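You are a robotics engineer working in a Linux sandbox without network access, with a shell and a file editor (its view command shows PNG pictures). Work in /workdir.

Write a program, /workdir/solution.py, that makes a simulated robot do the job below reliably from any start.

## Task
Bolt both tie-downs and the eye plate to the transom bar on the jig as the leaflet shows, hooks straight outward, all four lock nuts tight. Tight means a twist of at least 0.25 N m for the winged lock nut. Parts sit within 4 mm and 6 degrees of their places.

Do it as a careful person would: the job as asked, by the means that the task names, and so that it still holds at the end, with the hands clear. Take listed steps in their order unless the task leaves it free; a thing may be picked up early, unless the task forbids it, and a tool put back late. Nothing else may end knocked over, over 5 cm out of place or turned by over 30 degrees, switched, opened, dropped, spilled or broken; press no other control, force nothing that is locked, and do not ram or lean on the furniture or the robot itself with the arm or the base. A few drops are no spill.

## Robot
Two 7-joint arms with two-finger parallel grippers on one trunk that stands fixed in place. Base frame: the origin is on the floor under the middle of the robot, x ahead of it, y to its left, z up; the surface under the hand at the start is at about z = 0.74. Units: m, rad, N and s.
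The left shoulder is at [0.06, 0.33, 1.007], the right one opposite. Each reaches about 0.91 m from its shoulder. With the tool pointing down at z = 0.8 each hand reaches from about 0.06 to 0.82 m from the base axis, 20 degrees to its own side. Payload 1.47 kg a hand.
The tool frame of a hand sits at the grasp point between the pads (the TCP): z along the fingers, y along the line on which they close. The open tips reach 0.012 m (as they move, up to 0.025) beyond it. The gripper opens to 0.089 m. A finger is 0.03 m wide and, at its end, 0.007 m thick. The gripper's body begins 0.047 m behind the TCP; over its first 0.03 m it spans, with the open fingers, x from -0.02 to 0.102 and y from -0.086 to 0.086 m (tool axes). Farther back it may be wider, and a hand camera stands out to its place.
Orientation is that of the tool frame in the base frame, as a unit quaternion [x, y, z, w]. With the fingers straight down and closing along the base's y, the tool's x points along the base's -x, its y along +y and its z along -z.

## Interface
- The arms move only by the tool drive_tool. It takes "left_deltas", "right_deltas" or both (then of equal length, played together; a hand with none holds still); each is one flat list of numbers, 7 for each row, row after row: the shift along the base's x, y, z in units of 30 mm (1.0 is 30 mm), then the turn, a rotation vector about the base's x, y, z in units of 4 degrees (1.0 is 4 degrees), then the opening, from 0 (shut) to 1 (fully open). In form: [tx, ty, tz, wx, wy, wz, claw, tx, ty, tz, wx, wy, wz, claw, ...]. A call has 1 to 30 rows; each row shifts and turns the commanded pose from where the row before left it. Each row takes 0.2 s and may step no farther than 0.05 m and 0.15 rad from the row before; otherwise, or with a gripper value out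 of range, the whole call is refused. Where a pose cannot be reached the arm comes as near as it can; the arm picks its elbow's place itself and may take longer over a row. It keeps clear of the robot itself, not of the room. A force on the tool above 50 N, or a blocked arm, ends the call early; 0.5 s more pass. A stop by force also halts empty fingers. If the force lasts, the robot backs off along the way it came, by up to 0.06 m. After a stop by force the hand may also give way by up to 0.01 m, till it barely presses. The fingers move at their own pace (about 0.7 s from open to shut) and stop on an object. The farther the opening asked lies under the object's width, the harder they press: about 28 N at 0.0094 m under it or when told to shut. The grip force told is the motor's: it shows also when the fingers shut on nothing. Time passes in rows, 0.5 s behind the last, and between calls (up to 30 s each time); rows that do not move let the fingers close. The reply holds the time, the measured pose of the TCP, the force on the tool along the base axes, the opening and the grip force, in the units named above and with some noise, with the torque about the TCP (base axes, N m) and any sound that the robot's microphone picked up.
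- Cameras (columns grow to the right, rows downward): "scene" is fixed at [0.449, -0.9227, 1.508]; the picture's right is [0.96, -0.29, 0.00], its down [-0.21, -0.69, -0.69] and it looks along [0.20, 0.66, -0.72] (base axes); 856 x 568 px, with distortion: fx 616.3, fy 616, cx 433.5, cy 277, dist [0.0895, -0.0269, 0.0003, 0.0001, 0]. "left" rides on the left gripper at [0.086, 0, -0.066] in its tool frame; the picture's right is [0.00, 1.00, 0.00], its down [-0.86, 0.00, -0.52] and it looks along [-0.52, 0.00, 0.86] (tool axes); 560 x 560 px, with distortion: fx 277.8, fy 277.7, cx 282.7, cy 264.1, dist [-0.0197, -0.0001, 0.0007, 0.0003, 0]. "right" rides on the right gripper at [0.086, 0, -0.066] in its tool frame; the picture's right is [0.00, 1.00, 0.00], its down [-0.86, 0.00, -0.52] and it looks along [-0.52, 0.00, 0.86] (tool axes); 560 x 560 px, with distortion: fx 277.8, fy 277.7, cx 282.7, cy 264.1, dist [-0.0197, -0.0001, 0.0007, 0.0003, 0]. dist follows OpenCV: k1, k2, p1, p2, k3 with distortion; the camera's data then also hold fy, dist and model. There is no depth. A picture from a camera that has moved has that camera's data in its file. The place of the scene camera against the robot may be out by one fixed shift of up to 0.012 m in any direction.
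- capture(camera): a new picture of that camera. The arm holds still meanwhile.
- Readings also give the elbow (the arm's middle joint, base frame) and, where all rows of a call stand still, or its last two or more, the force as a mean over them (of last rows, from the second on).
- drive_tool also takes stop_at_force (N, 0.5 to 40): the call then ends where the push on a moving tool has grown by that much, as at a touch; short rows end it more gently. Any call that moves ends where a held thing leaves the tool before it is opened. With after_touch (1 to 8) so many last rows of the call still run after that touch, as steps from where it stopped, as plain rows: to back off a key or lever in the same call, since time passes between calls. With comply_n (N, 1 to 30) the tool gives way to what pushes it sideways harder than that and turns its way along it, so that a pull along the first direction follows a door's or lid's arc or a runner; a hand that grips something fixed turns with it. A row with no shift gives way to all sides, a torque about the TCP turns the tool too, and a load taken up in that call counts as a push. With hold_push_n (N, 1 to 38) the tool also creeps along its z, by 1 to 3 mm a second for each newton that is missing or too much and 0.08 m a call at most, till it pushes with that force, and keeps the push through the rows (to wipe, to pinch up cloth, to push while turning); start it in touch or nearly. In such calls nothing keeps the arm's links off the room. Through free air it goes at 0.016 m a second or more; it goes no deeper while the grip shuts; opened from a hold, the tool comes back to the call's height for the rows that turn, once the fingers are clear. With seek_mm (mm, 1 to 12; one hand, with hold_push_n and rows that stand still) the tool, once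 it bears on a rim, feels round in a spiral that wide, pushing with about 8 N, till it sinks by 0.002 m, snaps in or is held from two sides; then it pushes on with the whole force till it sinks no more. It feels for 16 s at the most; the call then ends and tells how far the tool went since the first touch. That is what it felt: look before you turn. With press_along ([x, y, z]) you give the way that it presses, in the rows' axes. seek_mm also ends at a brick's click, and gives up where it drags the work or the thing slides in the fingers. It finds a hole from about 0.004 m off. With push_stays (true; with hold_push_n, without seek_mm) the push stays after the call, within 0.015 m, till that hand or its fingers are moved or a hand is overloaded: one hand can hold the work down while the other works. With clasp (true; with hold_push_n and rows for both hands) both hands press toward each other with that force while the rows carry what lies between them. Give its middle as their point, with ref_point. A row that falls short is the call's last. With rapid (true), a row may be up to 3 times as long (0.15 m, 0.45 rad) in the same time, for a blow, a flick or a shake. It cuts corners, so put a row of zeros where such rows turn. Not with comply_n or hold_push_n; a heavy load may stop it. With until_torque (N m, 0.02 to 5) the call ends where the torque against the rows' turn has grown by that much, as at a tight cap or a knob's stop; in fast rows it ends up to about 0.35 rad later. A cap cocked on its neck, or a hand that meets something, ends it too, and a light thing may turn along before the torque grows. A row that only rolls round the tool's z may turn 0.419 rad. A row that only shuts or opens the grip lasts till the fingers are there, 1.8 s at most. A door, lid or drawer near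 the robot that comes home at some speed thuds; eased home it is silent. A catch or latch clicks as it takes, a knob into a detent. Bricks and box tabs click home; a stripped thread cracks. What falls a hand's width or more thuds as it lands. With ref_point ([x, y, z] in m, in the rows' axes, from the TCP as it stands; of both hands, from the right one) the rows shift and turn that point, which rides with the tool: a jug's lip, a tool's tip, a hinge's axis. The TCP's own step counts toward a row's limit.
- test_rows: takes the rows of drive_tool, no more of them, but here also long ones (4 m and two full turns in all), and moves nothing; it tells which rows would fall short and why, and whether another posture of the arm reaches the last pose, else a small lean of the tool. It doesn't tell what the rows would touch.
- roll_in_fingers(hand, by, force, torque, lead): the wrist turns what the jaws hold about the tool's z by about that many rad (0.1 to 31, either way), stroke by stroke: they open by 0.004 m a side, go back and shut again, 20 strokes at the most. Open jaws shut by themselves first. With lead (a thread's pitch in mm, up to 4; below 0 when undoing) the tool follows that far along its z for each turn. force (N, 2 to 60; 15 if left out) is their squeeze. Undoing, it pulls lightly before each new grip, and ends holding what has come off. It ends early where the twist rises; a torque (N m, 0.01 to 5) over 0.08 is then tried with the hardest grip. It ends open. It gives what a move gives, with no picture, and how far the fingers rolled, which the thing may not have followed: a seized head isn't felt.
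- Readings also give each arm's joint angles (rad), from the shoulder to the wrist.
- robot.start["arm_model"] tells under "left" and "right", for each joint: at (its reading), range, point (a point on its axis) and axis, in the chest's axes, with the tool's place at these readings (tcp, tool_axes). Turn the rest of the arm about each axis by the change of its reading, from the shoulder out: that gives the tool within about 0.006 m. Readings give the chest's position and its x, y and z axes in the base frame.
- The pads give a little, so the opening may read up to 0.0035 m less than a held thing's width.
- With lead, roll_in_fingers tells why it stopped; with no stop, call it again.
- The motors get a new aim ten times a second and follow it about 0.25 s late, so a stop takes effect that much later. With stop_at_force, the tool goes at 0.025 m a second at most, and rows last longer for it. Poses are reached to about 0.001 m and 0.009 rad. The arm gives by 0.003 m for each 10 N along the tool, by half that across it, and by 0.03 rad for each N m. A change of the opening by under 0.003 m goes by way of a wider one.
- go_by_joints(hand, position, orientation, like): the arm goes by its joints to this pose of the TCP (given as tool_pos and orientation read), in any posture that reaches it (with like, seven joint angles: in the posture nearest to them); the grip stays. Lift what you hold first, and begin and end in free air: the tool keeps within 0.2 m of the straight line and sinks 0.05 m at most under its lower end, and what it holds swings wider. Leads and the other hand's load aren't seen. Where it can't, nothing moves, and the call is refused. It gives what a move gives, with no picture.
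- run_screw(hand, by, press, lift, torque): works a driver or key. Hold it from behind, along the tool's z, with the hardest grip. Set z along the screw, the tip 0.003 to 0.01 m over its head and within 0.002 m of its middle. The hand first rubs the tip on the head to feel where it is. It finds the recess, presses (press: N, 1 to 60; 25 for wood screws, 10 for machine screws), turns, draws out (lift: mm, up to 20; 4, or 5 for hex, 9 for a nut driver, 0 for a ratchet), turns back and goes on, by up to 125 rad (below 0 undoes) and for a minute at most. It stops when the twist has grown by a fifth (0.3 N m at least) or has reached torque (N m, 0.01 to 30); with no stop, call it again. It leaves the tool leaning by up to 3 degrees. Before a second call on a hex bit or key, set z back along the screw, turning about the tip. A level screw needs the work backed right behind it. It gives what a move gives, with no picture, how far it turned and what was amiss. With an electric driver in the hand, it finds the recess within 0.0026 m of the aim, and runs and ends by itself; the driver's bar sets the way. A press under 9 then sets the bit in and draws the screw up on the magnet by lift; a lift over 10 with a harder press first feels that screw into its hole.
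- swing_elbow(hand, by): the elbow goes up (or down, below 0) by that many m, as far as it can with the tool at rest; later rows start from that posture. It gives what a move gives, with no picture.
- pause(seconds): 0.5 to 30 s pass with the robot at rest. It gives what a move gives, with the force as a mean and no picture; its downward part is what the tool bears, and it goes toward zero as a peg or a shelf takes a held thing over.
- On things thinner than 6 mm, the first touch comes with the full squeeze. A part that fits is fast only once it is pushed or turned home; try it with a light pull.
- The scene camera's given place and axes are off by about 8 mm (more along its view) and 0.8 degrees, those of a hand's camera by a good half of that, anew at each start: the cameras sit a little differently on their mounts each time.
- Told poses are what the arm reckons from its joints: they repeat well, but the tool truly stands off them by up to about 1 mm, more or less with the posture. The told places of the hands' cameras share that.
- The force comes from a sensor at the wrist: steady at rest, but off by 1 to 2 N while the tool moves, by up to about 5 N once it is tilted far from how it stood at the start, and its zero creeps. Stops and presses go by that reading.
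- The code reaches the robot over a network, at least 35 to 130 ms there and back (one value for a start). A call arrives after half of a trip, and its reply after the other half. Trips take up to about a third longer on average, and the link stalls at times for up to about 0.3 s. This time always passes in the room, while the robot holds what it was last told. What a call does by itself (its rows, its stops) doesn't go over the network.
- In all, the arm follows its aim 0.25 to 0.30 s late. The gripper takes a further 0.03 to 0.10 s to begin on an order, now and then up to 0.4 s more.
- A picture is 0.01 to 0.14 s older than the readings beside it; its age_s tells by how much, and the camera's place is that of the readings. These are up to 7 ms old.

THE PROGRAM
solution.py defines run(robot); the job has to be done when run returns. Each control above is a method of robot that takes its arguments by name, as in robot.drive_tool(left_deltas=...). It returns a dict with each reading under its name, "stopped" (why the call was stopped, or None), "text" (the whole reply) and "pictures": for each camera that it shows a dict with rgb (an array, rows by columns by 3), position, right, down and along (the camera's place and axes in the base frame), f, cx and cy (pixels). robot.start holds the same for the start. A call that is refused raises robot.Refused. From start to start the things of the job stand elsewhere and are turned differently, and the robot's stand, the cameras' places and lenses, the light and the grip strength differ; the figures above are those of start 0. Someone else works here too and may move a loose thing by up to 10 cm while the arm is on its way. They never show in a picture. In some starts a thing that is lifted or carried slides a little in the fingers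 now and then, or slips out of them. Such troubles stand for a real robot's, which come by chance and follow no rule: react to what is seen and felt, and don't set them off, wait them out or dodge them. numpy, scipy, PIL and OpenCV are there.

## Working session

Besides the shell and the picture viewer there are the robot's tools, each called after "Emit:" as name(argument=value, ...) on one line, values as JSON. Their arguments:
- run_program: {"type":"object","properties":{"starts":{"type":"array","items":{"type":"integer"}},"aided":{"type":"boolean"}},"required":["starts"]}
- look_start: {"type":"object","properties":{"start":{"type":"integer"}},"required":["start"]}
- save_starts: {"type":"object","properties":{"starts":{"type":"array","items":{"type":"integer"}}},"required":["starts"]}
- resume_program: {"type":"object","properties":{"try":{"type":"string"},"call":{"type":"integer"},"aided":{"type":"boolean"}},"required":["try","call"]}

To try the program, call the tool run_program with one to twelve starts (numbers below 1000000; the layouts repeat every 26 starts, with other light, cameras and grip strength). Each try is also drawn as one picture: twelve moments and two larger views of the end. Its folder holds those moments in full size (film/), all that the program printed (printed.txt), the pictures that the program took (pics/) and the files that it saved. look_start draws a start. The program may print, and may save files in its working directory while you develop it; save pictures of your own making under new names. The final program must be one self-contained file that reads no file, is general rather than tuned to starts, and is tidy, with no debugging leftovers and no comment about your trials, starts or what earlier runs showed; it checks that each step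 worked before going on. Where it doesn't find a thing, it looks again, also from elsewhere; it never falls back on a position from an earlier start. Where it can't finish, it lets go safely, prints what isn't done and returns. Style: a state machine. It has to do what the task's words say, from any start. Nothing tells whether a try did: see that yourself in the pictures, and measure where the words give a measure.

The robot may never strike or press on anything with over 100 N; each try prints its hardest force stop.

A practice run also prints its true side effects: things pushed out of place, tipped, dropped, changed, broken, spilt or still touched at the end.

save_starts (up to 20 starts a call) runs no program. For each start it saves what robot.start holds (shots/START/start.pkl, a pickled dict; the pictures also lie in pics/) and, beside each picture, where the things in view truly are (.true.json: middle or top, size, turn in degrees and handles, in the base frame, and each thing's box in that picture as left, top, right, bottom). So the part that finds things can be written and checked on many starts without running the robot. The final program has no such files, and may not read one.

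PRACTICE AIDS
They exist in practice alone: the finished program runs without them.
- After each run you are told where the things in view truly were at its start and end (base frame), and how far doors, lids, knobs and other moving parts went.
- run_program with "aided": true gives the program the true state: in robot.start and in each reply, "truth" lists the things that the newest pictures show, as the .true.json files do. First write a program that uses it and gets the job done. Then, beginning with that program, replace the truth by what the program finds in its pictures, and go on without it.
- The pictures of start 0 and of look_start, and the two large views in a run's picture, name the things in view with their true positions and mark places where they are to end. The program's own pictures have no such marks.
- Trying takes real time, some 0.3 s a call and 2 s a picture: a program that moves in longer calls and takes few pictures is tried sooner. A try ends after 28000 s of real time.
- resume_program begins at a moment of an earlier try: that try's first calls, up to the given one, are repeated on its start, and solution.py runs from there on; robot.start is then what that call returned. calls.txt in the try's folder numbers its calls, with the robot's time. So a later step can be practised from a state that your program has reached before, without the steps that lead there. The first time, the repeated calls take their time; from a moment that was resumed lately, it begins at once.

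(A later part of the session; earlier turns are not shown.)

Emit:
run_program(starts=[151,152,153,154,155,141,145,143,133,139,147,148], aided=true)

```text
start 151: the program ran to its end; ended at 169 s after 71 calls; force stops 1, the hardest at 50 N; side effects: none; picture: runs/029_start151/film.png
truly, at the start (base frame, m): short hex bolt middle [0.597, 0.156, 0.777], turned -88.0 degrees; wide backing washer middle [0.61, 0.372, 0.76], turned -101.0 degrees; small gold washer middle [0.668, -0.037, 0.76], turned -90.0 degrees; short hex bolt middle [0.598, 0.114, 0.777], turned -88.0 degrees; wide backing washer middle [0.6, 0.323, 0.76], turned -101.0 degrees; small gold washer middle [0.669, -0.08, 0.76], turned -90.0 degrees; short hex bolt middle [0.6, 0.072, 0.777], turned -88.0 degrees; wide backing washer middle [0.59, 0.274, 0.76], turned -101.0 degrees; small gold washer middle [0.669, -0.123, 0.76], turned -90.0 degrees; short hex bolt middle [0.601, 0.03, 0.777], turned -88.0 degrees; wide backing washer middle [0.58, 0.224, 0.76], turned -101.0 degrees; small gold washer middle [0.669, -0.166, 0.76], turned -90.0 degrees; transom bar middle [0.827, -0.026, 0.759], turned -99.0 degrees; gold eye plate middle [0.817, -0.327, 0.761], turned -2.0 degrees; retractable tie-down middle [0.713, 0.403, 0.771], turned -108.0 degrees; retractable tie-down middle [0.773, -0.477, 0.771], turned -71.0 degrees
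truly, at the end (base frame, m): short hex bolt middle [0.597, 0.156, 0.777], turned -88.0 degrees; wide backing washer middle [0.61, 0.372, 0.76], turned -101.0 degrees; small gold washer middle [0.668, -0.037, 0.76], turned -90.0 degrees; short hex bolt middle [0.598, 0.114, 0.777], turned -88.0 degrees; wide backing washer middle [0.6, 0.323, 0.76], turned -101.0 degrees; small gold washer middle [0.669, -0.08, 0.76], turned -90.0 degrees; short hex bolt middle [0.6, 0.072, 0.777], turned -88.0 degrees; wide backing washer middle [0.59, 0.274, 0.76], turned -101.0 degrees; small gold washer middle [0.669, -0.123, 0.76], turned -90.0 degrees; short hex bolt middle [0.601, 0.03, 0.777], turned -88.0 degrees; wide backing washer middle [0.58, 0.224, 0.76], turned -101.0 degrees; small gold washer middle [0.669, -0.166, 0.76], turned -90.0 degrees; transom bar middle [0.785, -0.227, 0.759], turned -180.0 degrees; gold eye plate middle [0.817, -0.327, 0.761], turned -2.0 degrees; retractable tie-down middle [0.713, 0.403, 0.771], turned -108.0 degrees; retractable tie-down middle [0.773, -0.477, 0.771], turned -71.0 degrees
set_down: the right arm did not get to where it was sent
[64 156s] recover True (862.3 -226.1 771.9 y-0.1 t1.0) TRUE[-8.  -0.9 38.1] y0.1 t11
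not done: 4 x bolt not mounted, 4 x wide washer not mounted, 1 x bar not mounted, 1 x eye plate not mounted, 2 x tie-down not mounted, 4 x gold washer not mounted, 4 x wing nut not mounted
real 294 sim 168.8 calls 71 pics 18

start 152: the program ran to its end; ended at 1527 s after 831 calls; force stops 0; side effects: none; picture: runs/029_start152/film.png
truly, at the start (base frame, m): short hex bolt middle [0.581, 0.125, 0.777], turned -88.0 degrees; wide backing washer middle [0.596, 0.378, 0.76], turned -110.0 degrees; small gold washer middle [0.599, -0.098, 0.76], turned -102.0 degrees; short hex bolt middle [0.583, 0.083, 0.777], turned -88.0 degrees; wide backing washer middle [0.578, 0.331, 0.76], turned -110.0 degrees; small gold washer middle [0.59, -0.14, 0.76], turned -102.0 degrees; short hex bolt middle [0.584, 0.041, 0.777], turned -88.0 degrees; wide backing washer middle [0.561, 0.284, 0.76], turned -110.0 degrees; small gold washer middle [0.582, -0.182, 0.76], turned -102.0 degrees; short hex bolt middle [0.586, -0.001, 0.777], turned -88.0 degrees; wide backing washer middle [0.544, 0.237, 0.76], turned -110.0 degrees; small gold washer middle [0.573, -0.225, 0.76], turned -102.0 degrees; transom bar middle [0.794, -0.175, 0.759], turned -94.0 degrees; gold eye plate middle [0.883, -0.282, 0.761], turned -95.0 degrees; retractable tie-down middle [0.707, 0.301, 0.771], turned 72.0 degrees; retractable tie-down middle [0.745, -0.491, 0.771], turned 2.0 degrees
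truly, at the end (base frame, m): short hex bolt middle [0.685, 0.055, 0.785], turned -88.0 degrees; small gold washer middle [0.684, 0.054, 0.804], turned -109.0 degrees; short hex bolt middle [0.685, -0.017, 0.785], turned -90.0 degrees; small gold washer middle [0.685, -0.017, 0.804], turned -120.0 degrees; short hex bolt middle [0.685, -0.113, 0.785], turned -96.0 degrees; small gold washer middle [0.685, -0.113, 0.804], turned -143.0 degrees; short hex bolt middle [0.685, -0.185, 0.785], turned -96.0 degrees; small gold washer middle [0.685, -0.185, 0.804], turned -74.0 degrees; transom bar middle [0.684, -0.065, 0.781], turned -90.0 degrees; gold eye plate middle [0.686, -0.065, 0.821], turned -90.0 degrees; retractable tie-down middle [0.684, 0.144, 0.831], turned 90.0 degrees; retractable tie-down middle [0.685, -0.276, 0.831], turned -90.0 degrees; winged lock nut middle [0.559, -0.284, 0.751], turned 135.0 degrees; winged lock nut middle [0.685, -0.113, 0.816], turned 37.0 degrees; winged lock nut middle [0.509, -0.154, 0.751], turned 26.0 degrees; winged lock nut middle [0.685, -0.185, 0.816], turned 14.0 degrees
e fingers
[704 1289s] recover False (685.2 -186.2 814.0 y-30.0 t0.2) TRUE?
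run_down: the part has slipped out of the fingers
[710 1297s] recover False (685.2 -186.2 814.0 y-30.0 t0.2) TRUE?
run_down: the part has slipped out of the fingers
[716 1308s] recover False (685.2 -186.2 814.0 y-30.0 t0.2) TRUE?
run_down: the part has slipped out of the fingers
[722 1320s] recover False (685.2 -186.2 814.0 y-30.0 t0.2) TRUE?
run_down: the part has slipped out of the fingers
[728 1331s] recover False (685.2 -186.2 814.0 y-30.0 t0.2) TRUE?
run_down: the part has slipped out of the fingers
[734 1342s] recover False (685.2 -186.2 814.0 y-30.0 t0.2) TRUE?
run_down: the part has slipped out of the fingers
[740 1354s] recover False (685.2 -186.2 814.0 y-30.0 t0.2) TRUE?
run_down: the part has slipped out of the fingers
[746 1365s] recover False (685.2 -186.2 814.0 y-30.0 t0.2) TRUE?
run_down: the part has slipped out of the fingers
[752 1376s] recover False (685.2 -186.2 814.0 y-30.0 t0.2) TRUE?
run_down: the part has slipped out of the fingers
[758 1388s] recover False (685.2 -186.2 814.0 y-30.0 t0.2) TRUE?
run_down: the part has slipped out of the fingers
[764 1399s] recover False (685.2 -186.2 814.0 y-30.0 t0.2) TRUE?
run_down: the part has slipped out of the fingers
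[770 1410s] recover False (685.2 -186.2 814.0 y-30.0 t0.2) TRUE?
run_down: the part has slipped out of the fingers
[776 1422s] recover False (685.2 -186.2 814.0 y-30.0 t0.2) TRUE?
run_down: the part has slipped out of the fingers
[782 1433s] recover False (685.2 -186.2 814.0 y-30.0 t0.2) TRUE?
run_down: the part has slipped out of the fingers
[788 1444s] recover False (685.2 -186.2 814.0 y-30.0 t0.2) TRUE?
run_down: the part has slipped out of the fingers
[794 1455s] recover False (685.2 -186.2 814.0 y-30.0 t0.2) TRUE?
run_down: the part has slipped out of the fingers
[800 1467s] recover False (685.2 -186.2 814.0 y-30.0 t0.2) TRUE?
run_down: the part has slipped out of the fingers
[806 1478s] recover False (685.2 -186.2 814.0 y-30.0 t0.2) TRUE?
run_down: the part has slipped out of the fingers
[812 1489s] recover False (685.2 -186.2 814.0 y-30.0 t0.2) TRUE?
run_down: the part has slipped out of the fingers
[818 1500s] recover False (685.2 -186.2 814.0 y-30.0 t0.2) TRUE?
run_down: the part has slipped out of the fingers
[824 1511s] recover False (685.2 -186.2 814.0 y-30.0 t0.2) TRUE?
run_down: the part has slipped out of the fingers
not done: 3 x wing nut not mounted
real 3131 sim 1527.3 calls 831 pics 171

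start 153: the program ran to its end; ended at 1504 s after 827 calls; force stops 0; side effects: none; picture: runs/029_start153/film.png
truly, at the start (base frame, m): short hex bolt middle [0.535, 0.079, 0.777], turned -83.0 degrees; wide backing washer middle [0.622, 0.277, 0.76], turned -78.0 degrees; small gold washer middle [0.568, -0.204, 0.76], turned -92.0 degrees; short hex bolt middle [0.541, 0.038, 0.777], turned -83.0 degrees; wide backing washer middle [0.633, 0.228, 0.76], turned -78.0 degrees; small gold washer middle [0.567, -0.247, 0.76], turned -92.0 degrees; short hex bolt middle [0.546, -0.004, 0.777], turned -83.0 degrees; wide backing washer middle [0.643, 0.179, 0.76], turned -78.0 degrees; small gold washer middle [0.566, -0.29, 0.76], turned -92.0 degrees; short hex bolt middle [0.551, -0.046, 0.777], turned -83.0 degrees; wide backing washer middle [0.654, 0.13, 0.76], turned -78.0 degrees; small gold washer middle [0.564, -0.333, 0.76], turned -92.0 degrees; transom bar middle [0.844, -0.086, 0.759], turned -95.0 degrees; gold eye plate middle [0.918, -0.448, 0.761], turned 9.0 degrees; retractable tie-down middle [0.788, 0.31, 0.771], turned 103.0 degrees; retractable tie-down middle [0.842, -0.621, 0.771], turned -16.0 degrees
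truly, at the end (base frame, m): short hex bolt middle [0.685, 0.005, 0.785], turned -96.0 degrees; small gold washer middle [0.684, 0.005, 0.804], turned -112.0 degrees; short hex bolt middle [0.685, -0.067, 0.785], turned -96.0 degrees; small gold washer middle [0.684, -0.067, 0.804], turned -34.0 degrees; short hex bolt middle [0.685, -0.163, 0.785], turned -96.0 degrees; small gold washer middle [0.685, -0.163, 0.804], turned -47.0 degrees; small gold washer middle [0.685, -0.235, 0.804], turned -46.0 degrees; transom bar middle [0.684, -0.115, 0.781], turned -90.0 degrees; gold eye plate middle [0.685, -0.116, 0.82], turned 90.0 degrees; retractable tie-down middle [0.684, 0.094, 0.831], turned 90.0 degrees; retractable tie-down middle [0.685, -0.325, 0.831], turned -90.0 degrees; winged lock nut middle [0.685, -0.067, 0.816], turned -149.0 degrees; winged lock nut middle [0.685, -0.235, 0.816], turned 26.0 degrees; winged lock nut middle [0.685, 0.005, 0.816], turned -124.0 degrees; winged lock nut middle [0.685, -0.163, 0.816], turned 26.0 degrees; short peg strip middle [0.566, -0.269, 0.752], turned -92.0 degrees
[618 1080s] TIGHT 5.86 0.43
[684 1216s] TIGHT 5.88 0.50
[753 1358s] TIGHT 5.87 0.47
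[822 1496s] TIGHT 5.87 0.47
done: all parts are mounted and all four nuts are tight
real 3849 sim 1504.2 calls 827 pics 151

start 154: the program ran to its end; ended at 1188 s after 581 calls; force stops 0; side effects: none; picture: runs/029_start154/film.png
truly, at the start (base frame, m): short hex bolt middle [0.577, 0.006, 0.777], turned -92.0 degrees; wide backing washer middle [0.642, 0.151, 0.76], turned -86.0 degrees; small gold washer middle [0.605, -0.186, 0.76], turned -104.0 degrees; short hex bolt middle [0.575, -0.036, 0.777], turned -92.0 degrees; wide backing washer middle [0.645, 0.101, 0.76], turned -86.0 degrees; small gold washer middle [0.595, -0.228, 0.76], turned -104.0 degrees; short hex bolt middle [0.574, -0.078, 0.777], turned -92.0 degrees; wide backing washer middle [0.648, 0.051, 0.76], turned -86.0 degrees; small gold washer middle [0.584, -0.27, 0.76], turned -104.0 degrees; short hex bolt middle [0.572, -0.12, 0.777], turned -92.0 degrees; wide backing washer middle [0.652, 0.001, 0.76], turned -86.0 degrees; small gold washer middle [0.574, -0.311, 0.76], turned -104.0 degrees; transom bar middle [0.911, -0.185, 0.759], turned -93.0 degrees; gold eye plate middle [0.707, -0.462, 0.761], turned -158.0 degrees; retractable tie-down middle [0.763, 0.228, 0.771], turned 65.0 degrees; retractable tie-down middle [0.782, -0.627, 0.771], turned 36.0 degrees
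truly, at the end (base frame, m): short hex bolt middle [0.577, 0.006, 0.777], turned -92.0 degrees; wide backing washer middle [0.642, 0.151, 0.76], turned -86.0 degrees; small gold washer middle [0.605, -0.186, 0.76], turned -104.0 degrees; short hex bolt middle [0.575, -0.036, 0.777], turned -92.0 degrees; wide backing washer middle [0.645, 0.101, 0.76], turned -86.0 degrees; small gold washer middle [0.595, -0.228, 0.76], turned -104.0 degrees; short hex bolt middle [0.653, -0.334, 0.746], turned 46.0 degrees; wide backing washer middle [0.648, 0.051, 0.76], turned -86.0 degrees; small gold washer middle [0.584, -0.27, 0.76], turned -104.0 degrees; short hex bolt middle [0.735, -0.285, 0.785], turned -87.0 degrees; wide backing washer middle [0.652, 0.001, 0.76], turned -86.0 degrees; small gold washer middle [0.574, -0.311, 0.76], turned -104.0 degrees; transom bar middle [0.782, -0.408, 0.759], turned -180.0 degrees; gold eye plate middle [0.695, -0.568, 0.761], turned -159.0 degrees; retractable tie-down middle [0.763, 0.228, 0.771], turned 65.0 degrees; retractable tie-down middle [0.782, -0.627, 0.771], turned 36.0 degrees
.0 740.0 y-35.9 t0.0) (630.1 -311.9 747.9 y-40.0 t82.0) 1 TRUE[-1.  -0.1 -6.3] y89.0 t93
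pick: the fingers did not close on the bolt
[352 728s] recover False (630.1 -311.9 747.9 y-40.0 t82.0) TRUE[-0.   0.9 -6.3] y-88.0 t93
[360 742s] located bolt (630.1 -311.9 747.9 y-40.0 t82.0) (631.1 -311.1 747.9 y-40.0 t82.0) 1 TRUE[-1.   0.1 -6.3] y-88.0 t93
pick: the fingers did not close on the bolt
[369 763s] recover False (631.1 -311.1 747.9 y-40.0 t82.0) TRUE[ 2.   3.1 -6.3] y-7.0 t93
[378 778s] located bolt (631.1 -311.1 747.9 y-40.0 t82.0) (634.9 -304.9 748.3 y132.7 t87.0) 2 TRUE[ 0.8  0.  -0.7] y0.3 t93
[401 823s] located bolt (627.9 -311.2 740.0 y-47.9 t0.0) (629.3 -312.2 747.9 y-43.6 t82.0) 1 TRUE[ 0.1  0.8 -6.3] y1.6 t93
pick: the fingers did not close on the bolt
[411 846s] recover False (629.3 -312.2 747.9 y-43.6 t82.0) TRUE[ 2.1  2.8 -6.3] y81.6 t93
[420 861s] located bolt (629.3 -312.2 747.9 y-43.6 t82.0) (633.1 -306.2 748.3 y132.7 t87.0) 2 TRUE[-0.4 -1.7 -0.7] y85.3 t93
[445 912s] located bolt (628.1 -310.1 740.0 y-45.0 t0.0) (629.5 -311.1 747.9 y-43.6 t82.0) 1 TRUE[-0.1 -0.4 -6.3] y89.6 t93
pick: the fingers did not close on the bolt
[455 935s] recover False (629.5 -311.1 747.9 y-43.6 t82.0) TRUE[ 0.9  1.6 -6.3] y84.6 t93
[464 950s] located bolt (629.5 -311.1 747.9 y-43.6 t82.0) (632.0 -306.3 748.3 y132.7 t87.0) 2 TRUE[-0.4 -1.6 -0.7] y88.3 t93
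[487 996s] located bolt (628.6 -311.1 740.0 y-43.0 t0.0) (630.1 -312.1 747.9 y-43.6 t82.0) 1 TRUE[ 0.4  0.7 -6.3] y-87.4 t93
pick: the fingers did not close on the bolt
[498 1019s] recover False (630.1 -312.1 747.9 y-43.6 t82.0) TRUE[-2.6 -1.3 -6.3] y-82.4 t93
[514 1050s] located bolt (630.1 -312.1 747.9 y-43.6 t82.0) (622.3 -318.4 748.3 y147.3 t87.0) 2 TRUE[ 1.2  0.4 -0.7] y86.7 t93
[536 1092s] located bolt (628.2 -310.3 740.0 y-47.3 t0.0) (630.9 -312.5 747.9 y-43.6 t82.0) 1 TRUE[-1.5  1.1 -6.3] y88.6 t93
pick: the fingers did not close on the bolt
[546 1114s] recover False (630.9 -312.5 747.9 y-43.6 t82.0) TRUE[-0.5  1.1 -6.3] y87.6 t93
[554 1128s] located bolt (630.9 -312.5 747.9 y-43.6 t82.0) (628.8 -311.3 748.3 y140.0 t87.0) 2 TRUE[ 0.1 -1.5 -0.7] y84.0 t93
[577 1174s] located bolt (628.7 -311.2 740.0 y-34.8 t0.0) (630.2 -312.2 747.9 y-43.6 t82.0) 1 TRUE[ 0.3 -0.3 -6.3] y89.6 t93
not done: 3 x bolt not mounted, 4 x wide washer not mounted, 1 x bar not mounted, 1 x eye plate not mounted, 2 x tie-down not mounted, 4 x gold washer not mounted, 4 x wing nut not mounted
real 1385 sim 1188.3 calls 581 pics 146

start 155: the program ran to its end; ended at 1538 s after 834 calls; force stops 0; side effects: none; picture: runs/029_start155/film.png
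truly, at the start (base frame, m): short hex bolt middle [0.564, 0.103, 0.777], turned -105.0 degrees; wide backing washer middle [0.595, 0.359, 0.76], turned -93.0 degrees; small gold washer middle [0.605, -0.157, 0.76], turned -99.0 degrees; short hex bolt middle [0.553, 0.062, 0.777], turned -105.0 degrees; wide backing washer middle [0.593, 0.309, 0.76], turned -93.0 degrees; small gold washer middle [0.599, -0.2, 0.76], turned -99.0 degrees; short hex bolt middle [0.542, 0.022, 0.777], turned -105.0 degrees; wide backing washer middle [0.59, 0.259, 0.76], turned -93.0 degrees; small gold washer middle [0.592, -0.242, 0.76], turned -99.0 degrees; short hex bolt middle [0.531, -0.019, 0.777], turned -105.0 degrees; wide backing washer middle [0.588, 0.21, 0.76], turned -93.0 degrees; small gold washer middle [0.585, -0.285, 0.76], turned -99.0 degrees; transom bar middle [0.843, -0.093, 0.759], turned -97.0 degrees; gold eye plate middle [0.705, -0.335, 0.761], turned -49.0 degrees; retractable tie-down middle [0.691, 0.242, 0.771], turned -102.0 degrees; retractable tie-down middle [0.708, -0.476, 0.771], turned 19.0 degrees
truly, at the end (base frame, m): short hex bolt middle [0.685, 0.055, 0.785], turned -96.0 degrees; small gold washer middle [0.685, 0.055, 0.804], turned -97.0 degrees; short hex bolt middle [0.685, -0.017, 0.785], turned -96.0 degrees; small gold washer middle [0.685, -0.017, 0.804], turned -117.0 degrees; short hex bolt middle [0.685, -0.113, 0.785], turned -97.0 degrees; small gold washer middle [0.685, -0.114, 0.804], turned -106.0 degrees; short hex bolt middle [0.685, -0.185, 0.785], turned -156.0 degrees; small gold washer middle [0.685, -0.186, 0.804], turned -44.0 degrees; transom bar middle [0.685, -0.065, 0.781], turned -90.0 degrees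; gold eye plate middle [0.686, -0.066, 0.82], turned 90.0 degrees; retractable tie-down middle [0.686, 0.145, 0.831], turned 89.0 degrees; retractable tie-down middle [0.686, -0.275, 0.831], turned -90.0 degrees; winged lock nut middle [0.685, 0.055, 0.816], turned 164.0 degrees; winged lock nut middle [0.685, -0.113, 0.816], turned -153.0 degrees; winged lock nut middle [0.685, -0.017, 0.816], turned -114.0 degrees; winged lock nut middle [0.685, -0.185, 0.816], turned 23.0 degrees
approach: the gold washer is not where it was seen
[461 802s] located gold washer (592.6 -242.2 759.0 y81.2 t0.0) (592.5 -242.5 759.0 y81.0 t0.0) 0 TRUE[-0.5  0.5  0. ] y-0.0 t0
[480 836s] MISS gold washer 10.90
[489 847s] MISS gold washer 11.90
[496 855s] MISS gold washer 13.40
[592 1035s] TIGHT 5.85 0.46
[661 1184s] TIGHT 5.88 0.53
[733 1336s] TIGHT 5.87 0.45
[829 1530s] TIGHT 5.87 0.45
done: all parts are mounted and all four nuts are tight
real 3928 sim 1538.3 calls 834 pics 152

start 141: the program ran to its end; ended at 1707 s after 897 calls; force stops 0; side effects: none; picture: runs/029_start141/film.png
truly, at the start (base frame, m): short hex bolt middle [0.559, 0.112, 0.777], turned -87.0 degrees; wide backing washer middle [0.544, 0.363, 0.76], turned -86.0 degrees; small gold washer middle [0.582, -0.183, 0.76], turned -65.0 degrees; short hex bolt middle [0.561, 0.07, 0.777], turned -87.0 degrees; wide backing washer middle [0.547, 0.313, 0.76], turned -86.0 degrees; small gold washer middle [0.6, -0.222, 0.76], turned -65.0 degrees; short hex bolt middle [0.563, 0.028, 0.777], turned -87.0 degrees; wide backing washer middle [0.551, 0.263, 0.76], turned -86.0 degrees; small gold washer middle [0.618, -0.261, 0.76], turned -65.0 degrees; short hex bolt middle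 [0.565, -0.014, 0.777], turned -87.0 degrees; wide backing washer middle [0.555, 0.213, 0.76], turned -86.0 degrees; small gold washer middle [0.636, -0.3, 0.76], turned -65.0 degrees; transom bar middle [0.838, -0.033, 0.759], turned -88.0 degrees; gold eye plate middle [0.796, -0.386, 0.761], turned -179.0 degrees; retractable tie-down middle [0.67, 0.393, 0.771], turned -104.0 degrees; retractable tie-down middle [0.786, -0.53, 0.771], turned 21.0 degrees
truly, at the end (base frame, m): short hex bolt middle [0.685, 0.055, 0.785], turned -96.0 degrees; small gold washer middle [0.685, 0.055, 0.804], turned -43.0 degrees; short hex bolt middle [0.685, -0.017, 0.785], turned -96.0 degrees; small gold washer middle [0.685, -0.017, 0.804], turned -67.0 degrees; short hex bolt middle [0.685, -0.113, 0.785], turned -96.0 degrees; small gold washer middle [0.685, -0.113, 0.804], turned -103.0 degrees; small gold washer middle [0.685, -0.185, 0.804], turned -85.0 degrees; transom bar middle [0.684, -0.065, 0.781], turned -90.0 degrees; gold eye plate middle [0.686, -0.065, 0.82], turned 90.0 degrees; retractable tie-down middle [0.685, 0.144, 0.831], turned 90.0 degrees; retractable tie-down middle [0.684, -0.275, 0.831], turned -90.0 degrees; winged lock nut middle [0.685, 0.055, 0.816], turned 166.0 degrees; winged lock nut middle [0.685, -0.017, 0.816], turned -143.0 degrees; winged lock nut middle [0.685, -0.113, 0.816], turned 8.0 degrees; winged lock nut middle [0.685, -0.185, 0.816], turned 14.0 degrees; long peg strip middle [0.549, 0.288, 0.752], turned -86.0 degrees
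pick: the fingers did not close on the gold washer
[492 917s] recover False (658.7 -423.5 740.0 y124.8 t0.0) TRUE[-0.7 -1.5  0. ] y-8.8 t0
[500 934s] located gold washer (658.7 -423.5 740.0 y124.8 t0.0) (657.8 -424.2 740.0 y134.0 t0.0) 0 TRUE[ 0.2 -0.8  0. ] y-18.0 t0
pick: the fingers did not close on the gold washer
[512 955s] recover False (658.8 -423.4 740.0 y134.0 t0.0) TRUE[-0.8 -1.6  0. ] y-16.0 t0
[520 972s] located gold washer (658.8 -423.4 740.0 y134.0 t0.0) (658.5 -424.4 740.0 y142.4 t0.0) 0 TRUE[-0.5 -0.6  0. ] y-24.4 t0
[657 1225s] TIGHT 5.88 0.52
run_down: the part has slipped out of the fingers
[692 1284s] recover False (686.3 -113.4 814.4 y139.9 t0.3) TRUE?
[727 1367s] TIGHT 5.37 0.45
[795 1506s] TIGHT 5.87 0.42
[892 1699s] TIGHT 5.87 0.46
done: all parts are mounted and all four nuts are tight
real 4191 sim 1707.1 calls 897 pics 168

start 145: the program ran to its end; ended at 1565 s after 848 calls; force stops 0; side effects: none; picture: runs/029_start145/film.png
truly, at the start (base frame, m): short hex bolt middle [0.659, 0.037, 0.777], turned -87.0 degrees; wide backing washer middle [0.614, 0.287, 0.76], turned -104.0 degrees; small gold washer middle [0.634, -0.22, 0.76], turned -111.0 degrees; short hex bolt middle [0.661, -0.005, 0.777], turned -87.0 degrees; wide backing washer middle [0.602, 0.239, 0.76], turned -104.0 degrees; small gold washer middle [0.619, -0.26, 0.76], turned -111.0 degrees; short hex bolt middle [0.664, -0.047, 0.777], turned -87.0 degrees; wide backing washer middle [0.59, 0.19, 0.76], turned -104.0 degrees; small gold washer middle [0.603, -0.3, 0.76], turned -111.0 degrees; short hex bolt middle [0.666, -0.089, 0.777], turned -87.0 degrees; wide backing washer middle [0.578, 0.142, 0.76], turned -104.0 degrees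; small gold washer middle [0.588, -0.34, 0.76], turned -111.0 degrees; transom bar middle [0.85, -0.136, 0.759], turned -89.0 degrees; gold eye plate middle [0.759, -0.381, 0.761], turned -104.0 degrees; retractable tie-down middle [0.776, 0.284, 0.771], turned -36.0 degrees; retractable tie-down middle [0.75, -0.514, 0.771], turned 1.0 degrees
truly, at the end (base frame, m): short hex bolt middle [0.735, 0.005, 0.785], turned -96.0 degrees; small gold washer middle [0.735, 0.004, 0.804], turned -94.0 degrees; short hex bolt middle [0.735, -0.067, 0.785], turned -97.0 degrees; small gold washer middle [0.735, -0.068, 0.804], turned -145.0 degrees; short hex bolt middle [0.735, -0.163, 0.785], turned -96.0 degrees; small gold washer middle [0.734, -0.164, 0.804], turned -152.0 degrees; small gold washer middle [0.735, -0.236, 0.804], turned -82.0 degrees; transom bar middle [0.734, -0.116, 0.781], turned -90.0 degrees; gold eye plate middle [0.735, -0.116, 0.82], turned -90.0 degrees; retractable tie-down middle [0.735, 0.094, 0.831], turned 90.0 degrees; retractable tie-down middle [0.735, -0.326, 0.831], turned -90.0 degrees; winged lock nut middle [0.735, -0.235, 0.816], turned 26.0 degrees; winged lock nut middle [0.735, 0.005, 0.816], turned -138.0 degrees; winged lock nut middle [0.735, -0.163, 0.816], turned 32.0 degrees; winged lock nut middle [0.735, -0.067, 0.816], turned 26.0 degrees; short peg strip middle [0.611, -0.281, 0.752], turned -111.0 degrees
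[466 824s] MISS gold washer 11.50
[616 1084s] TIGHT 5.87 0.49
[681 1224s] TIGHT 5.86 0.42
[748 1365s] TIGHT 5.85 0.42
[843 1556s] TIGHT 5.87 0.47
done: all parts are mounted and all four nuts are tight
real 4190 sim 1564.8 calls 848 pics 155

start 143: the program ran to its end; ended at 1812 s after 961 calls; force stops 0; side effects: none; picture: runs/029_start143/film.png
truly, at the start (base frame, m): short hex bolt middle [0.621, 0.122, 0.777], turned -72.0 degrees; wide backing washer middle [0.683, 0.348, 0.76], turned -102.0 degrees; small gold washer middle [0.648, -0.136, 0.76], turned -96.0 degrees; short hex bolt middle [0.634, 0.082, 0.777], turned -72.0 degrees; wide backing washer middle [0.673, 0.299, 0.76], turned -102.0 degrees; small gold washer middle [0.643, -0.178, 0.76], turned -96.0 degrees; short hex bolt middle [0.646, 0.042, 0.777], turned -72.0 degrees; wide backing washer middle [0.663, 0.25, 0.76], turned -102.0 degrees; small gold washer middle [0.639, -0.221, 0.76], turned -96.0 degrees; short hex bolt middle [0.659, 0.002, 0.777], turned -72.0 degrees; wide backing washer middle [0.652, 0.201, 0.76], turned -102.0 degrees; small gold washer middle [0.634, -0.264, 0.76], turned -96.0 degrees; transom bar middle [0.839, -0.036, 0.759], turned -77.0 degrees; gold eye plate middle [0.586, -0.464, 0.761], turned 64.0 degrees; retractable tie-down middle [0.774, 0.39, 0.771], turned -96.0 degrees; retractable tie-down middle [0.812, -0.456, 0.771], turned -34.0 degrees
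truly, at the end (base frame, m): short hex bolt middle [0.735, 0.055, 0.785], turned -96.0 degrees; small gold washer middle [0.735, 0.055, 0.804], turned -101.0 degrees; short hex bolt middle [0.735, -0.017, 0.785], turned -96.0 degrees; small gold washer middle [0.735, -0.017, 0.804], turned -106.0 degrees; short hex bolt middle [0.735, -0.113, 0.785], turned -97.0 degrees; small gold washer middle [0.735, -0.114, 0.804], turned -99.0 degrees; short hex bolt middle [0.735, -0.185, 0.785], turned -96.0 degrees; small gold washer middle [0.735, -0.186, 0.804], turned -147.0 degrees; transom bar middle [0.736, -0.066, 0.781], turned -90.0 degrees; gold eye plate middle [0.735, -0.066, 0.82], turned 90.0 degrees; retractable tie-down middle [0.736, 0.144, 0.831], turned 90.0 degrees; retractable tie-down middle [0.736, -0.276, 0.831], turned -90.0 degrees; winged lock nut middle [0.735, 0.055, 0.816], turned 169.0 degrees; winged lock nut middle [0.735, -0.017, 0.816], turned -155.0 degrees; winged lock nut middle [0.735, -0.113, 0.816], turned -160.0 degrees; winged lock nut middle [0.735, -0.185, 0.816], turned 38.0 degrees
pick: the fingers did not close on the eye plate
[317 573s] recover False (586.0 -464.9 740.0 y64.4 t0.0) TRUE[ 39.  -35.1   0.5] y-10.4 t0
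[326 590s] located eye plate (586.0 -464.9 740.0 y64.4 t0.0) (625.4 -500.1 740.0 y54.0 t0.0) 0 TRUE[-0.4  0.1  0.5] y-0.0 t0
[420 764s] MISS gold washer 11.40
[429 776s] MISS gold washer 12.10
[437 785s] MISS gold washer 13.80
align: the part has slipped out of the fingers
[539 933s] recover False (685.4 -379.6 891.5 y-153.4 t3.6) TRUE?
[548 954s] located wing nut (685.4 -379.6 891.5 y-153.4 t3.6) (591.8 -454.9 750.5 y78.9 t90.0) 2 TRUE?
pick: the fingers did not close on the wing nut
[575 1006s] recover False (591.8 -454.9 750.5 y78.9 t90.0) TRUE?
[583 1021s] located wing nut (591.8 -454.9 750.5 y78.9 t90.0) (591.4 -456.1 750.5 y78.9 t90.0) 2 TRUE?
pick: the part has slipped out of the fingers
[596 1046s] recover False (589.6 -455.8 761.4 y78.7 t90.0) TRUE?
[604 1063s] located wing nut (589.6 -455.8 761.4 y78.7 t90.0) (589.5 -457.4 750.5 y74.0 t90.0) 2 TRUE?
[628 1117s] located wing nut (586.2 -456.6 740.0 y-179.7 t0.0) (587.0 -456.6 740.0 y-175.8 t0.0) 0 TRUE?
[695 1264s] TIGHT 5.87 0.44
[763 1412s] TIGHT 5.88 0.49
[862 1616s] TIGHT 5.87 0.52
[956 1802s] TIGHT 5.86 0.48
done: all parts are mounted and all four nuts are tight
real 4301 sim 1811.8 calls 961 pics 184

start 133: the program ran to its end; ended at 1056 s after 544 calls; force stops 0; side effects: none; picture: runs/029_start133/film.png
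truly, at the start (base frame, m): short hex bolt middle [0.569, 0.058, 0.777], turned -88.0 degrees; wide backing washer middle [0.673, 0.279, 0.76], turned -94.0 degrees; small gold washer middle [0.603, -0.184, 0.76], turned -85.0 degrees; short hex bolt middle [0.571, 0.016, 0.777], turned -88.0 degrees; wide backing washer middle [0.67, 0.229, 0.76], turned -94.0 degrees; small gold washer middle [0.606, -0.227, 0.76], turned -85.0 degrees; short hex bolt middle [0.573, -0.026, 0.777], turned -88.0 degrees; wide backing washer middle [0.666, 0.179, 0.76], turned -94.0 degrees; small gold washer middle [0.61, -0.269, 0.76], turned -85.0 degrees; short hex bolt middle [0.575, -0.068, 0.777], turned -88.0 degrees; wide backing washer middle [0.663, 0.129, 0.76], turned -94.0 degrees; small gold washer middle [0.613, -0.312, 0.76], turned -85.0 degrees; transom bar middle [0.864, -0.192, 0.759], turned -90.0 degrees; gold eye plate middle [0.758, -0.378, 0.761], turned 125.0 degrees; retractable tie-down middle [0.79, 0.3, 0.771], turned 98.0 degrees; retractable tie-down middle [0.761, -0.516, 0.771], turned 180.0 degrees
truly, at the end (base frame, m): short hex bolt middle [0.735, 0.005, 0.785], turned -90.0 degrees; wide backing washer middle [0.735, 0.005, 0.761], turned -135.0 degrees; small gold washer middle [0.603, -0.184, 0.76], turned -85.0 degrees; short hex bolt middle [0.735, -0.067, 0.785], turned -90.0 degrees; wide backing washer middle [0.735, -0.067, 0.761], turned -49.0 degrees; small gold washer middle [0.606, -0.227, 0.76], turned -85.0 degrees; short hex bolt middle [0.735, -0.163, 0.785], turned -90.0 degrees; wide backing washer middle [0.735, -0.163, 0.761], turned -152.0 degrees; small gold washer middle [0.61, -0.269, 0.76], turned -85.0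 degrees; short hex bolt middle [0.735, -0.235, 0.785], turned -90.0 degrees; wide backing washer middle [0.735, -0.235, 0.761], turned -165.0 degrees; small gold washer middle [0.613, -0.312, 0.76], turned -85.0 degrees; transom bar middle [0.864, -0.192, 0.759], turned -90.0 degrees; gold eye plate middle [0.651, -0.062, 0.761], turned 90.0 degrees; retractable tie-down middle [0.79, 0.3, 0.771], turned 98.0 degrees; retractable tie-down middle [0.602, -0.486, 0.771], turned 150.0 degrees
approach: the bar is not where it was seen
[58 133s] located bar (865.4 -193.7 740.0 y89.7 t0.0) (864.9 -193.5 740.0 y89.7 t0.0) 0 TRUE[-0.9  1.5  0. ] y0.3 t0
choose: no way is left to mount the bar
approach: the bar is not where it was seen
[320 564s] located bar (865.6 -193.8 740.0 y89.7 t0.0) (865.0 -193.7 740.0 y89.7 t0.0) 0 TRUE[-1.   1.7  0. ] y0.3 t0
choose: no way is left to mount the bar
approach: the bar is not where it was seen
[342 611s] located bar (865.0 -193.7 740.0 y89.7 t0.0) (865.1 -193.6 740.0 y89.7 t0.0) 0 TRUE[-1.1  1.6  0. ] y0.3 t0
choose: no way is left to mount the bar
approach: the bar is not where it was seen
[363 654s] located bar (865.1 -193.6 740.0 y89.7 t0.0) (865.0 -193.8 740.0 y89.7 t0.0) 0 TRUE[-1.   1.8  0. ] y0.3 t0
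choose: no way is left to mount the bar
approach: the bar is not where it was seen
[394 720s] located bar (865.0 -193.8 740.0 y89.7 t0.0) (864.3 -194.2 740.0 y89.6 t0.0) 0 TRUE[-0.3  2.2  0. ] y0.4 t0
choose: no way is left to mount the bar
approach: the bar is not where it was seen
[422 779s] located bar (864.3 -194.2 740.0 y89.6 t0.0) (864.3 -194.2 740.0 y89.7 t0.0) 0 TRUE[-0.3  2.2  0. ] y0.3 t0
choose: no way is left to mount the bar
approach: the bar is not where it was seen
[453 844s] located bar (864.3 -194.2 740.0 y89.7 t0.0) (864.3 -194.3 740.0 y89.6 t0.0) 0 TRUE[-0.3  2.3  0. ] y0.4 t0
choose: no way is left to mount the bar
approach: the bar is not where it was seen
locate: the bar is not to be found
not done: 1 x bar not mounted, 1 x eye plate not mounted, 2 x tie-down not mounted, 4 x gold washer not mounted, 4 x wing nut not mounted
real 1207 sim 1056.1 calls 544 pics 188

start 139: the program ran to its end; ended at 1260 s after 662 calls; force stops 0; side effects: none; picture: runs/029_start139/film.png
truly, at the start (base frame, m): short hex bolt middle [0.541, 0.112, 0.777], turned -97.0 degrees; wide backing washer middle [0.609, 0.394, 0.76], turned -81.0 degrees; small gold washer middle [0.577, -0.104, 0.76], turned -85.0 degrees; short hex bolt middle [0.536, 0.07, 0.777], turned -97.0 degrees; wide backing washer middle [0.617, 0.345, 0.76], turned -81.0 degrees; small gold washer middle [0.581, -0.147, 0.76], turned -85.0 degrees; short hex bolt middle [0.531, 0.028, 0.777], turned -97.0 degrees; wide backing washer middle [0.625, 0.295, 0.76], turned -81.0 degrees; small gold washer middle [0.584, -0.19, 0.76], turned -85.0 degrees; short hex bolt middle [0.526, -0.013, 0.777], turned -97.0 degrees; wide backing washer middle [0.633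, 0.246, 0.76], turned -81.0 degrees; small gold washer middle [0.588, -0.233, 0.76], turned -85.0 degrees; transom bar middle [0.825, -0.061, 0.759], turned -86.0 degrees; gold eye plate middle [0.56, -0.339, 0.761], turned -66.0 degrees; retractable tie-down middle [0.798, 0.34, 0.771], turned -113.0 degrees; retractable tie-down middle [0.792, -0.385, 0.771], turned -8.0 degrees
truly, at the end (base frame, m): short hex bolt middle [0.685, 0.055, 0.785], turned -151.0 degrees; small gold washer middle [0.686, 0.055, 0.804], turned -95.0 degrees; short hex bolt middle [0.685, -0.017, 0.785], turned -91.0 degrees; small gold washer middle [0.581, -0.147, 0.76], turned -85.0 degrees; short hex bolt middle [0.685, -0.113, 0.785], turned -90.0 degrees; small gold washer middle [0.584, -0.19, 0.76], turned -85.0 degrees; short hex bolt middle [0.685, -0.185, 0.785], turned -90.0 degrees; small gold washer middle [0.588, -0.233, 0.76], turned -85.0 degrees; transom bar middle [0.686, -0.064, 0.781], turned -90.0 degrees; gold eye plate middle [0.686, -0.065, 0.821], turned -90.0 degrees; retractable tie-down middle [0.686, 0.145, 0.831], turned 90.0 degrees; retractable tie-down middle [0.686, -0.274, 0.831], turned -90.0 degrees; winged lock nut middle [0.612, -0.047, 0.751], turned 135.0 degrees; winged lock nut middle [0.718, -0.549, 0.751], turned 45.0 degrees; winged lock nut middle [0.66, -0.524, 0.751], turned 73.0 degrees; winged lock nut middle [0.6, 0.014, 0.751], turned 52.0 degrees
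align: the part has slipped out of the fingers
[171 329s] recover False (660.9 34.6 804.6 y89.9 t0.5) TRUE[ 24.4 -51.5 -51.1] y-1.9 t0
[180 350s] located bolt (660.9 34.6 804.6 y89.9 t0.5) (504.1 -77.7 748.3 y-140.0 t87.0) 2 TRUE[-0.2  0.5 -0.7] y89.0 t93
[222 452s] located bolt (781.0 -227.9 740.0 y74.7 t0.0) (782.2 -226.5 740.0 y75.4 t0.0) 0 TRUE[-1.2  0.5 -0.5] y-61.4 t0
[493 905s] MISS gold washer 13.60
[504 918s] MISS gold washer 13.50
[511 926s] MISS gold washer 13.30
[518 934s] MISS gold washer 13.70
[526 942s] MISS gold washer 13.10
[533 950s] MISS gold washer 13.50
[540 957s] MISS gold washer 12.10
[555 978s] UNCONFIRMED gold washer 0.00
check: the gold washer is not on its seat
locate: the gold washer is not to be found
not done: 4 x gold washer not mounted, 4 x wing nut not mounted
real 1652 sim 1259.7 calls 662 pics 172

start 147: the program ran to its end; ended at 3975 s after 2292 calls; force stops 0; side effects: none; picture: runs/029_start147/film.png
truly, at the start (base frame, m): short hex bolt middle [0.526, 0.06, 0.777], turned -71.0 degrees; wide backing washer middle [0.614, 0.316, 0.76], turned -107.0 degrees; small gold washer middle [0.521, -0.127, 0.76], turned -85.0 degrees; short hex bolt middle [0.54, 0.02, 0.777], turned -71.0 degrees; wide backing washer middle [0.599, 0.269, 0.76], turned -107.0 degrees; small gold washer middle [0.525, -0.17, 0.76], turned -85.0 degrees; short hex bolt middle [0.554, -0.019, 0.777], turned -71.0 degrees; wide backing washer middle [0.585, 0.221, 0.76], turned -107.0 degrees; small gold washer middle [0.529, -0.213, 0.76], turned -85.0 degrees; short hex bolt middle [0.568, -0.059, 0.777], turned -71.0 degrees; wide backing washer middle [0.57, 0.173, 0.76], turned -107.0 degrees; small gold washer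 middle [0.533, -0.256, 0.76], turned -85.0 degrees; transom bar middle [0.842, -0.058, 0.759], turned -88.0 degrees; gold eye plate middle [0.762, -0.39, 0.761], turned 94.0 degrees; retractable tie-down middle [0.716, 0.282, 0.771], turned -105.0 degrees; retractable tie-down middle [0.723, -0.587, 0.771], turned -78.0 degrees
truly, at the end (base frame, m): short hex bolt middle [0.685, 0.005, 0.785], turned -90.0 degrees; small gold washer middle [0.686, 0.004, 0.804], turned -50.0 degrees; short hex bolt middle [0.685, -0.067, 0.785], turned -91.0 degrees; small gold washer middle [0.685, -0.068, 0.804], turned -46.0 degrees; short hex bolt middle [0.685, -0.164, 0.785], turned -90.0 degrees; small gold washer middle [0.684, -0.164, 0.804], turned -37.0 degrees; short hex bolt middle [0.65, -0.255, 0.755], turned 83.0 degrees; transom bar middle [0.685, -0.116, 0.781], turned -91.0 degrees; gold eye plate middle [0.685, -0.116, 0.821], turned 89.0 degrees; retractable tie-down middle [0.688, 0.094, 0.831], turned 88.0 degrees; retractable tie-down middle [0.679, -0.326, 0.831], turned -92.0 degrees; winged lock nut middle [0.618, -0.176, 0.751], turned -40.0 degrees; winged lock nut middle [0.611, -0.334, 0.751], turned -163.0 degrees; winged lock nut middle [0.539, -0.377, 0.751], turned 154.0 degrees; winged lock nut middle [0.539, -0.316, 0.751], turned -163.0 degrees; long peg strip middle [0.592, 0.245, 0.752], turned -107.0 degrees
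50.2 t0.3) TRUE?
[1537 2679s] MISS wing nut -1.50
[1558 2713s] MISS wing nut -1.90
[1571 2735s] MISS wing nut -1.90
[1586 2760s] MISS wing nut -1.90
[1599 2782s] MISS wing nut -2.10
[1613 2806s] MISS wing nut -1.90
[1626 2828s] MISS wing nut -2.10
[1638 2849s] MISS wing nut -2.20
thread: the wing nut does not go on
[1641 2852s] recover True (683.9 -236.0 815.9 y150.1 t0.5) TRUE?
[1667 2899s] MISS wing nut -1.90
[1684 2928s] MISS wing nut -2.30
[1699 2952s] MISS wing nut -3.69
[1711 2974s] MISS wing nut -3.60
[1725 2997s] MISS wing nut -0.90
[1737 3018s] MISS wing nut -0.60
[1749 3040s] MISS wing nut -0.80
[1762 3062s] MISS wing nut -0.70
thread: the wing nut does not go on
[1765 3065s] recover True (683.1 -229.9 817.1 y150.1 t0.2) TRUE?
[1795 3116s] MISS wing nut -2.10
[1809 3143s] MISS wing nut -2.00
[1821 3164s] MISS wing nut -2.10
[1833 3185s] MISS wing nut 1.00
[1848 3210s] MISS wing nut 1.00
[1860 3231s] MISS wing nut 1.00
[1875 3255s] MISS wing nut 0.81
[1887 3277s] MISS wing nut 0.70
thread: the wing nut does not go on
[1890 3280s] recover True (684.1 -230.9 819.2 y149.9 t0.2) TRUE?
[1921 3333s] MISS wing nut -2.30
[1940 3365s] MISS wing nut -2.60
[1955 3390s] MISS wing nut -2.40
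[1970 3414s] MISS wing nut -2.50
[1982 3436s] MISS wing nut -0.80
[1995 3458s] MISS wing nut -0.70
[2007 3480s] MISS wing nut -0.90
[2020 3502s] MISS wing nut -0.90
thread: the wing nut does not go on
[2023 3505s] recover True (685.8 -234.2 817.0 y150.0 t0.4) TRUE?
set_down: the part has slipped out of the fingers
[2027 3513s] recover False (537.0 -375.8 766.8 y165.2 t0.7) TRUE?
[2035 3528s] located wing nut (537.0 -375.8 766.8 y165.2 t0.7) (537.0 -375.9 740.0 y-157.4 t0.0) 0 TRUE?
[2057 3572s] MISS wing nut -1.80
[2075 3604s] MISS wing nut -1.90
[2087 3624s] MISS wing nut -1.90
[2099 3646s] MISS wing nut -2.10
[2111 3667s] MISS wing nut -2.00
[2124 3689s] MISS wing nut -2.20
[2136 3711s] MISS wing nut -2.00
[2149 3733s] MISS wing nut -2.20
thread: the wing nut does not go on
[2152 3736s] recover True (677.5 -234.8 815.7 y149.9 t0.4) TRUE?
[2181 3785s] MISS wing nut -1.90
[2199 3816s] MISS wing nut -2.10
[2213 3839s] MISS wing nut -2.10
[2225 3860s] MISS wing nut -2.00
[2240 3884s] MISS wing nut -2.20
[2252 3906s] MISS wing nut -2.30
[2266 3930s] MISS wing nut -2.40
[2281 3954s] MISS wing nut -2.40
thread: the wing nut does not go on
[2284 3957s] recover True (682.8 -230.2 815.3 y149.9 t0.3) TRUE?
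not done: 4 x wing nut not mounted
real 18518 sim 3974.6 calls 2292 pics 342

start 148: the program ran to its end; ended at 1613 s after 849 calls; force stops 0; side effects: none; picture: runs/029_start148/film.png
truly, at the start (base frame, m): short hex bolt middle [0.551, 0.119, 0.777], turned -96.0 degrees; wide backing washer middle [0.649, 0.39, 0.76], turned -75.0 degrees; small gold washer middle [0.586, -0.188, 0.76], turned -75.0 degrees; short hex bolt middle [0.547, 0.077, 0.777], turned -96.0 degrees; wide backing washer middle [0.662, 0.341, 0.76], turned -75.0 degrees; small gold washer middle [0.597, -0.229, 0.76], turned -75.0 degrees; short hex bolt middle [0.543, 0.035, 0.777], turned -96.0 degrees; wide backing washer middle [0.675, 0.293, 0.76], turned -75.0 degrees; small gold washer middle [0.609, -0.271, 0.76], turned -75.0 degrees; short hex bolt middle [0.538, -0.006, 0.777], turned -96.0 degrees; wide backing washer middle [0.689, 0.245, 0.76], turned -75.0 degrees; small gold washer middle [0.62, -0.312, 0.76], turned -75.0 degrees; transom bar middle [0.815, -0.065, 0.759], turned -90.0 degrees; gold eye plate middle [0.736, -0.189, 0.761], turned -90.0 degrees; retractable tie-down middle [0.885, 0.369, 0.771], turned 109.0 degrees; retractable tie-down middle [0.839, -0.502, 0.771], turned -20.0 degrees
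truly, at the end (base frame, m): short hex bolt middle [0.685, 0.055, 0.785], turned -96.0 degrees; small gold washer middle [0.685, 0.055, 0.804], turned -40.0 degrees; short hex bolt middle [0.685, -0.017, 0.785], turned -96.0 degrees; small gold washer middle [0.685, -0.017, 0.804], turned -94.0 degrees; short hex bolt middle [0.685, -0.113, 0.785], turned -97.0 degrees; small gold washer middle [0.685, -0.113, 0.804], turned 9.0 degrees; small gold washer middle [0.685, -0.185, 0.804], turned -135.0 degrees; transom bar middle [0.685, -0.065, 0.781], turned -90.0 degrees; gold eye plate middle [0.685, -0.066, 0.82], turned -90.0 degrees; retractable tie-down middle [0.685, 0.145, 0.831], turned 90.0 degrees; retractable tie-down middle [0.686, -0.275, 0.831], turned -90.0 degrees; winged lock nut middle [0.685, -0.185, 0.816], turned -153.0 degrees; winged lock nut middle [0.685, 0.055, 0.816], turned -27.0 degrees; winged lock nut middle [0.685, -0.017, 0.816], turned 25.0 degrees; winged lock nut middle [0.685, -0.113, 0.816], turned -158.0 degrees; short peg strip middle [0.603, -0.25, 0.752], turned -75.0 degrees
approach: the tie-down is not where it was seen
[414 765s] located tie-down (914.0 274.7 740.0 y165.0 t0.0) (907.6 262.6 740.0 y159.3 t0.0) 0 TRUE[ 0.6 -0.3  0. ] y-0.3 t0
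[507 918s] MISS gold washer 11.09
[542 970s] MISS gold washer 12.11
[624 1139s] TIGHT 5.87 0.45
[691 1284s] TIGHT 5.87 0.49
tighten: the part has slipped out of the fingers
[763 1435s] recover False (685.0 55.6 814.1 y-69.7 t0.3) TRUE?
tighten: the part has slipped out of the fingers
[770 1445s] recover False (685.0 55.6 814.1 y-69.7 t0.3) TRUE?
[774 1452s] TIGHT 5.88 0.46
[844 1604s] TIGHT 5.88 0.49
done: all parts are mounted and all four nuts are tight
real 3894 sim 1612.9 calls 849 pics 158
```

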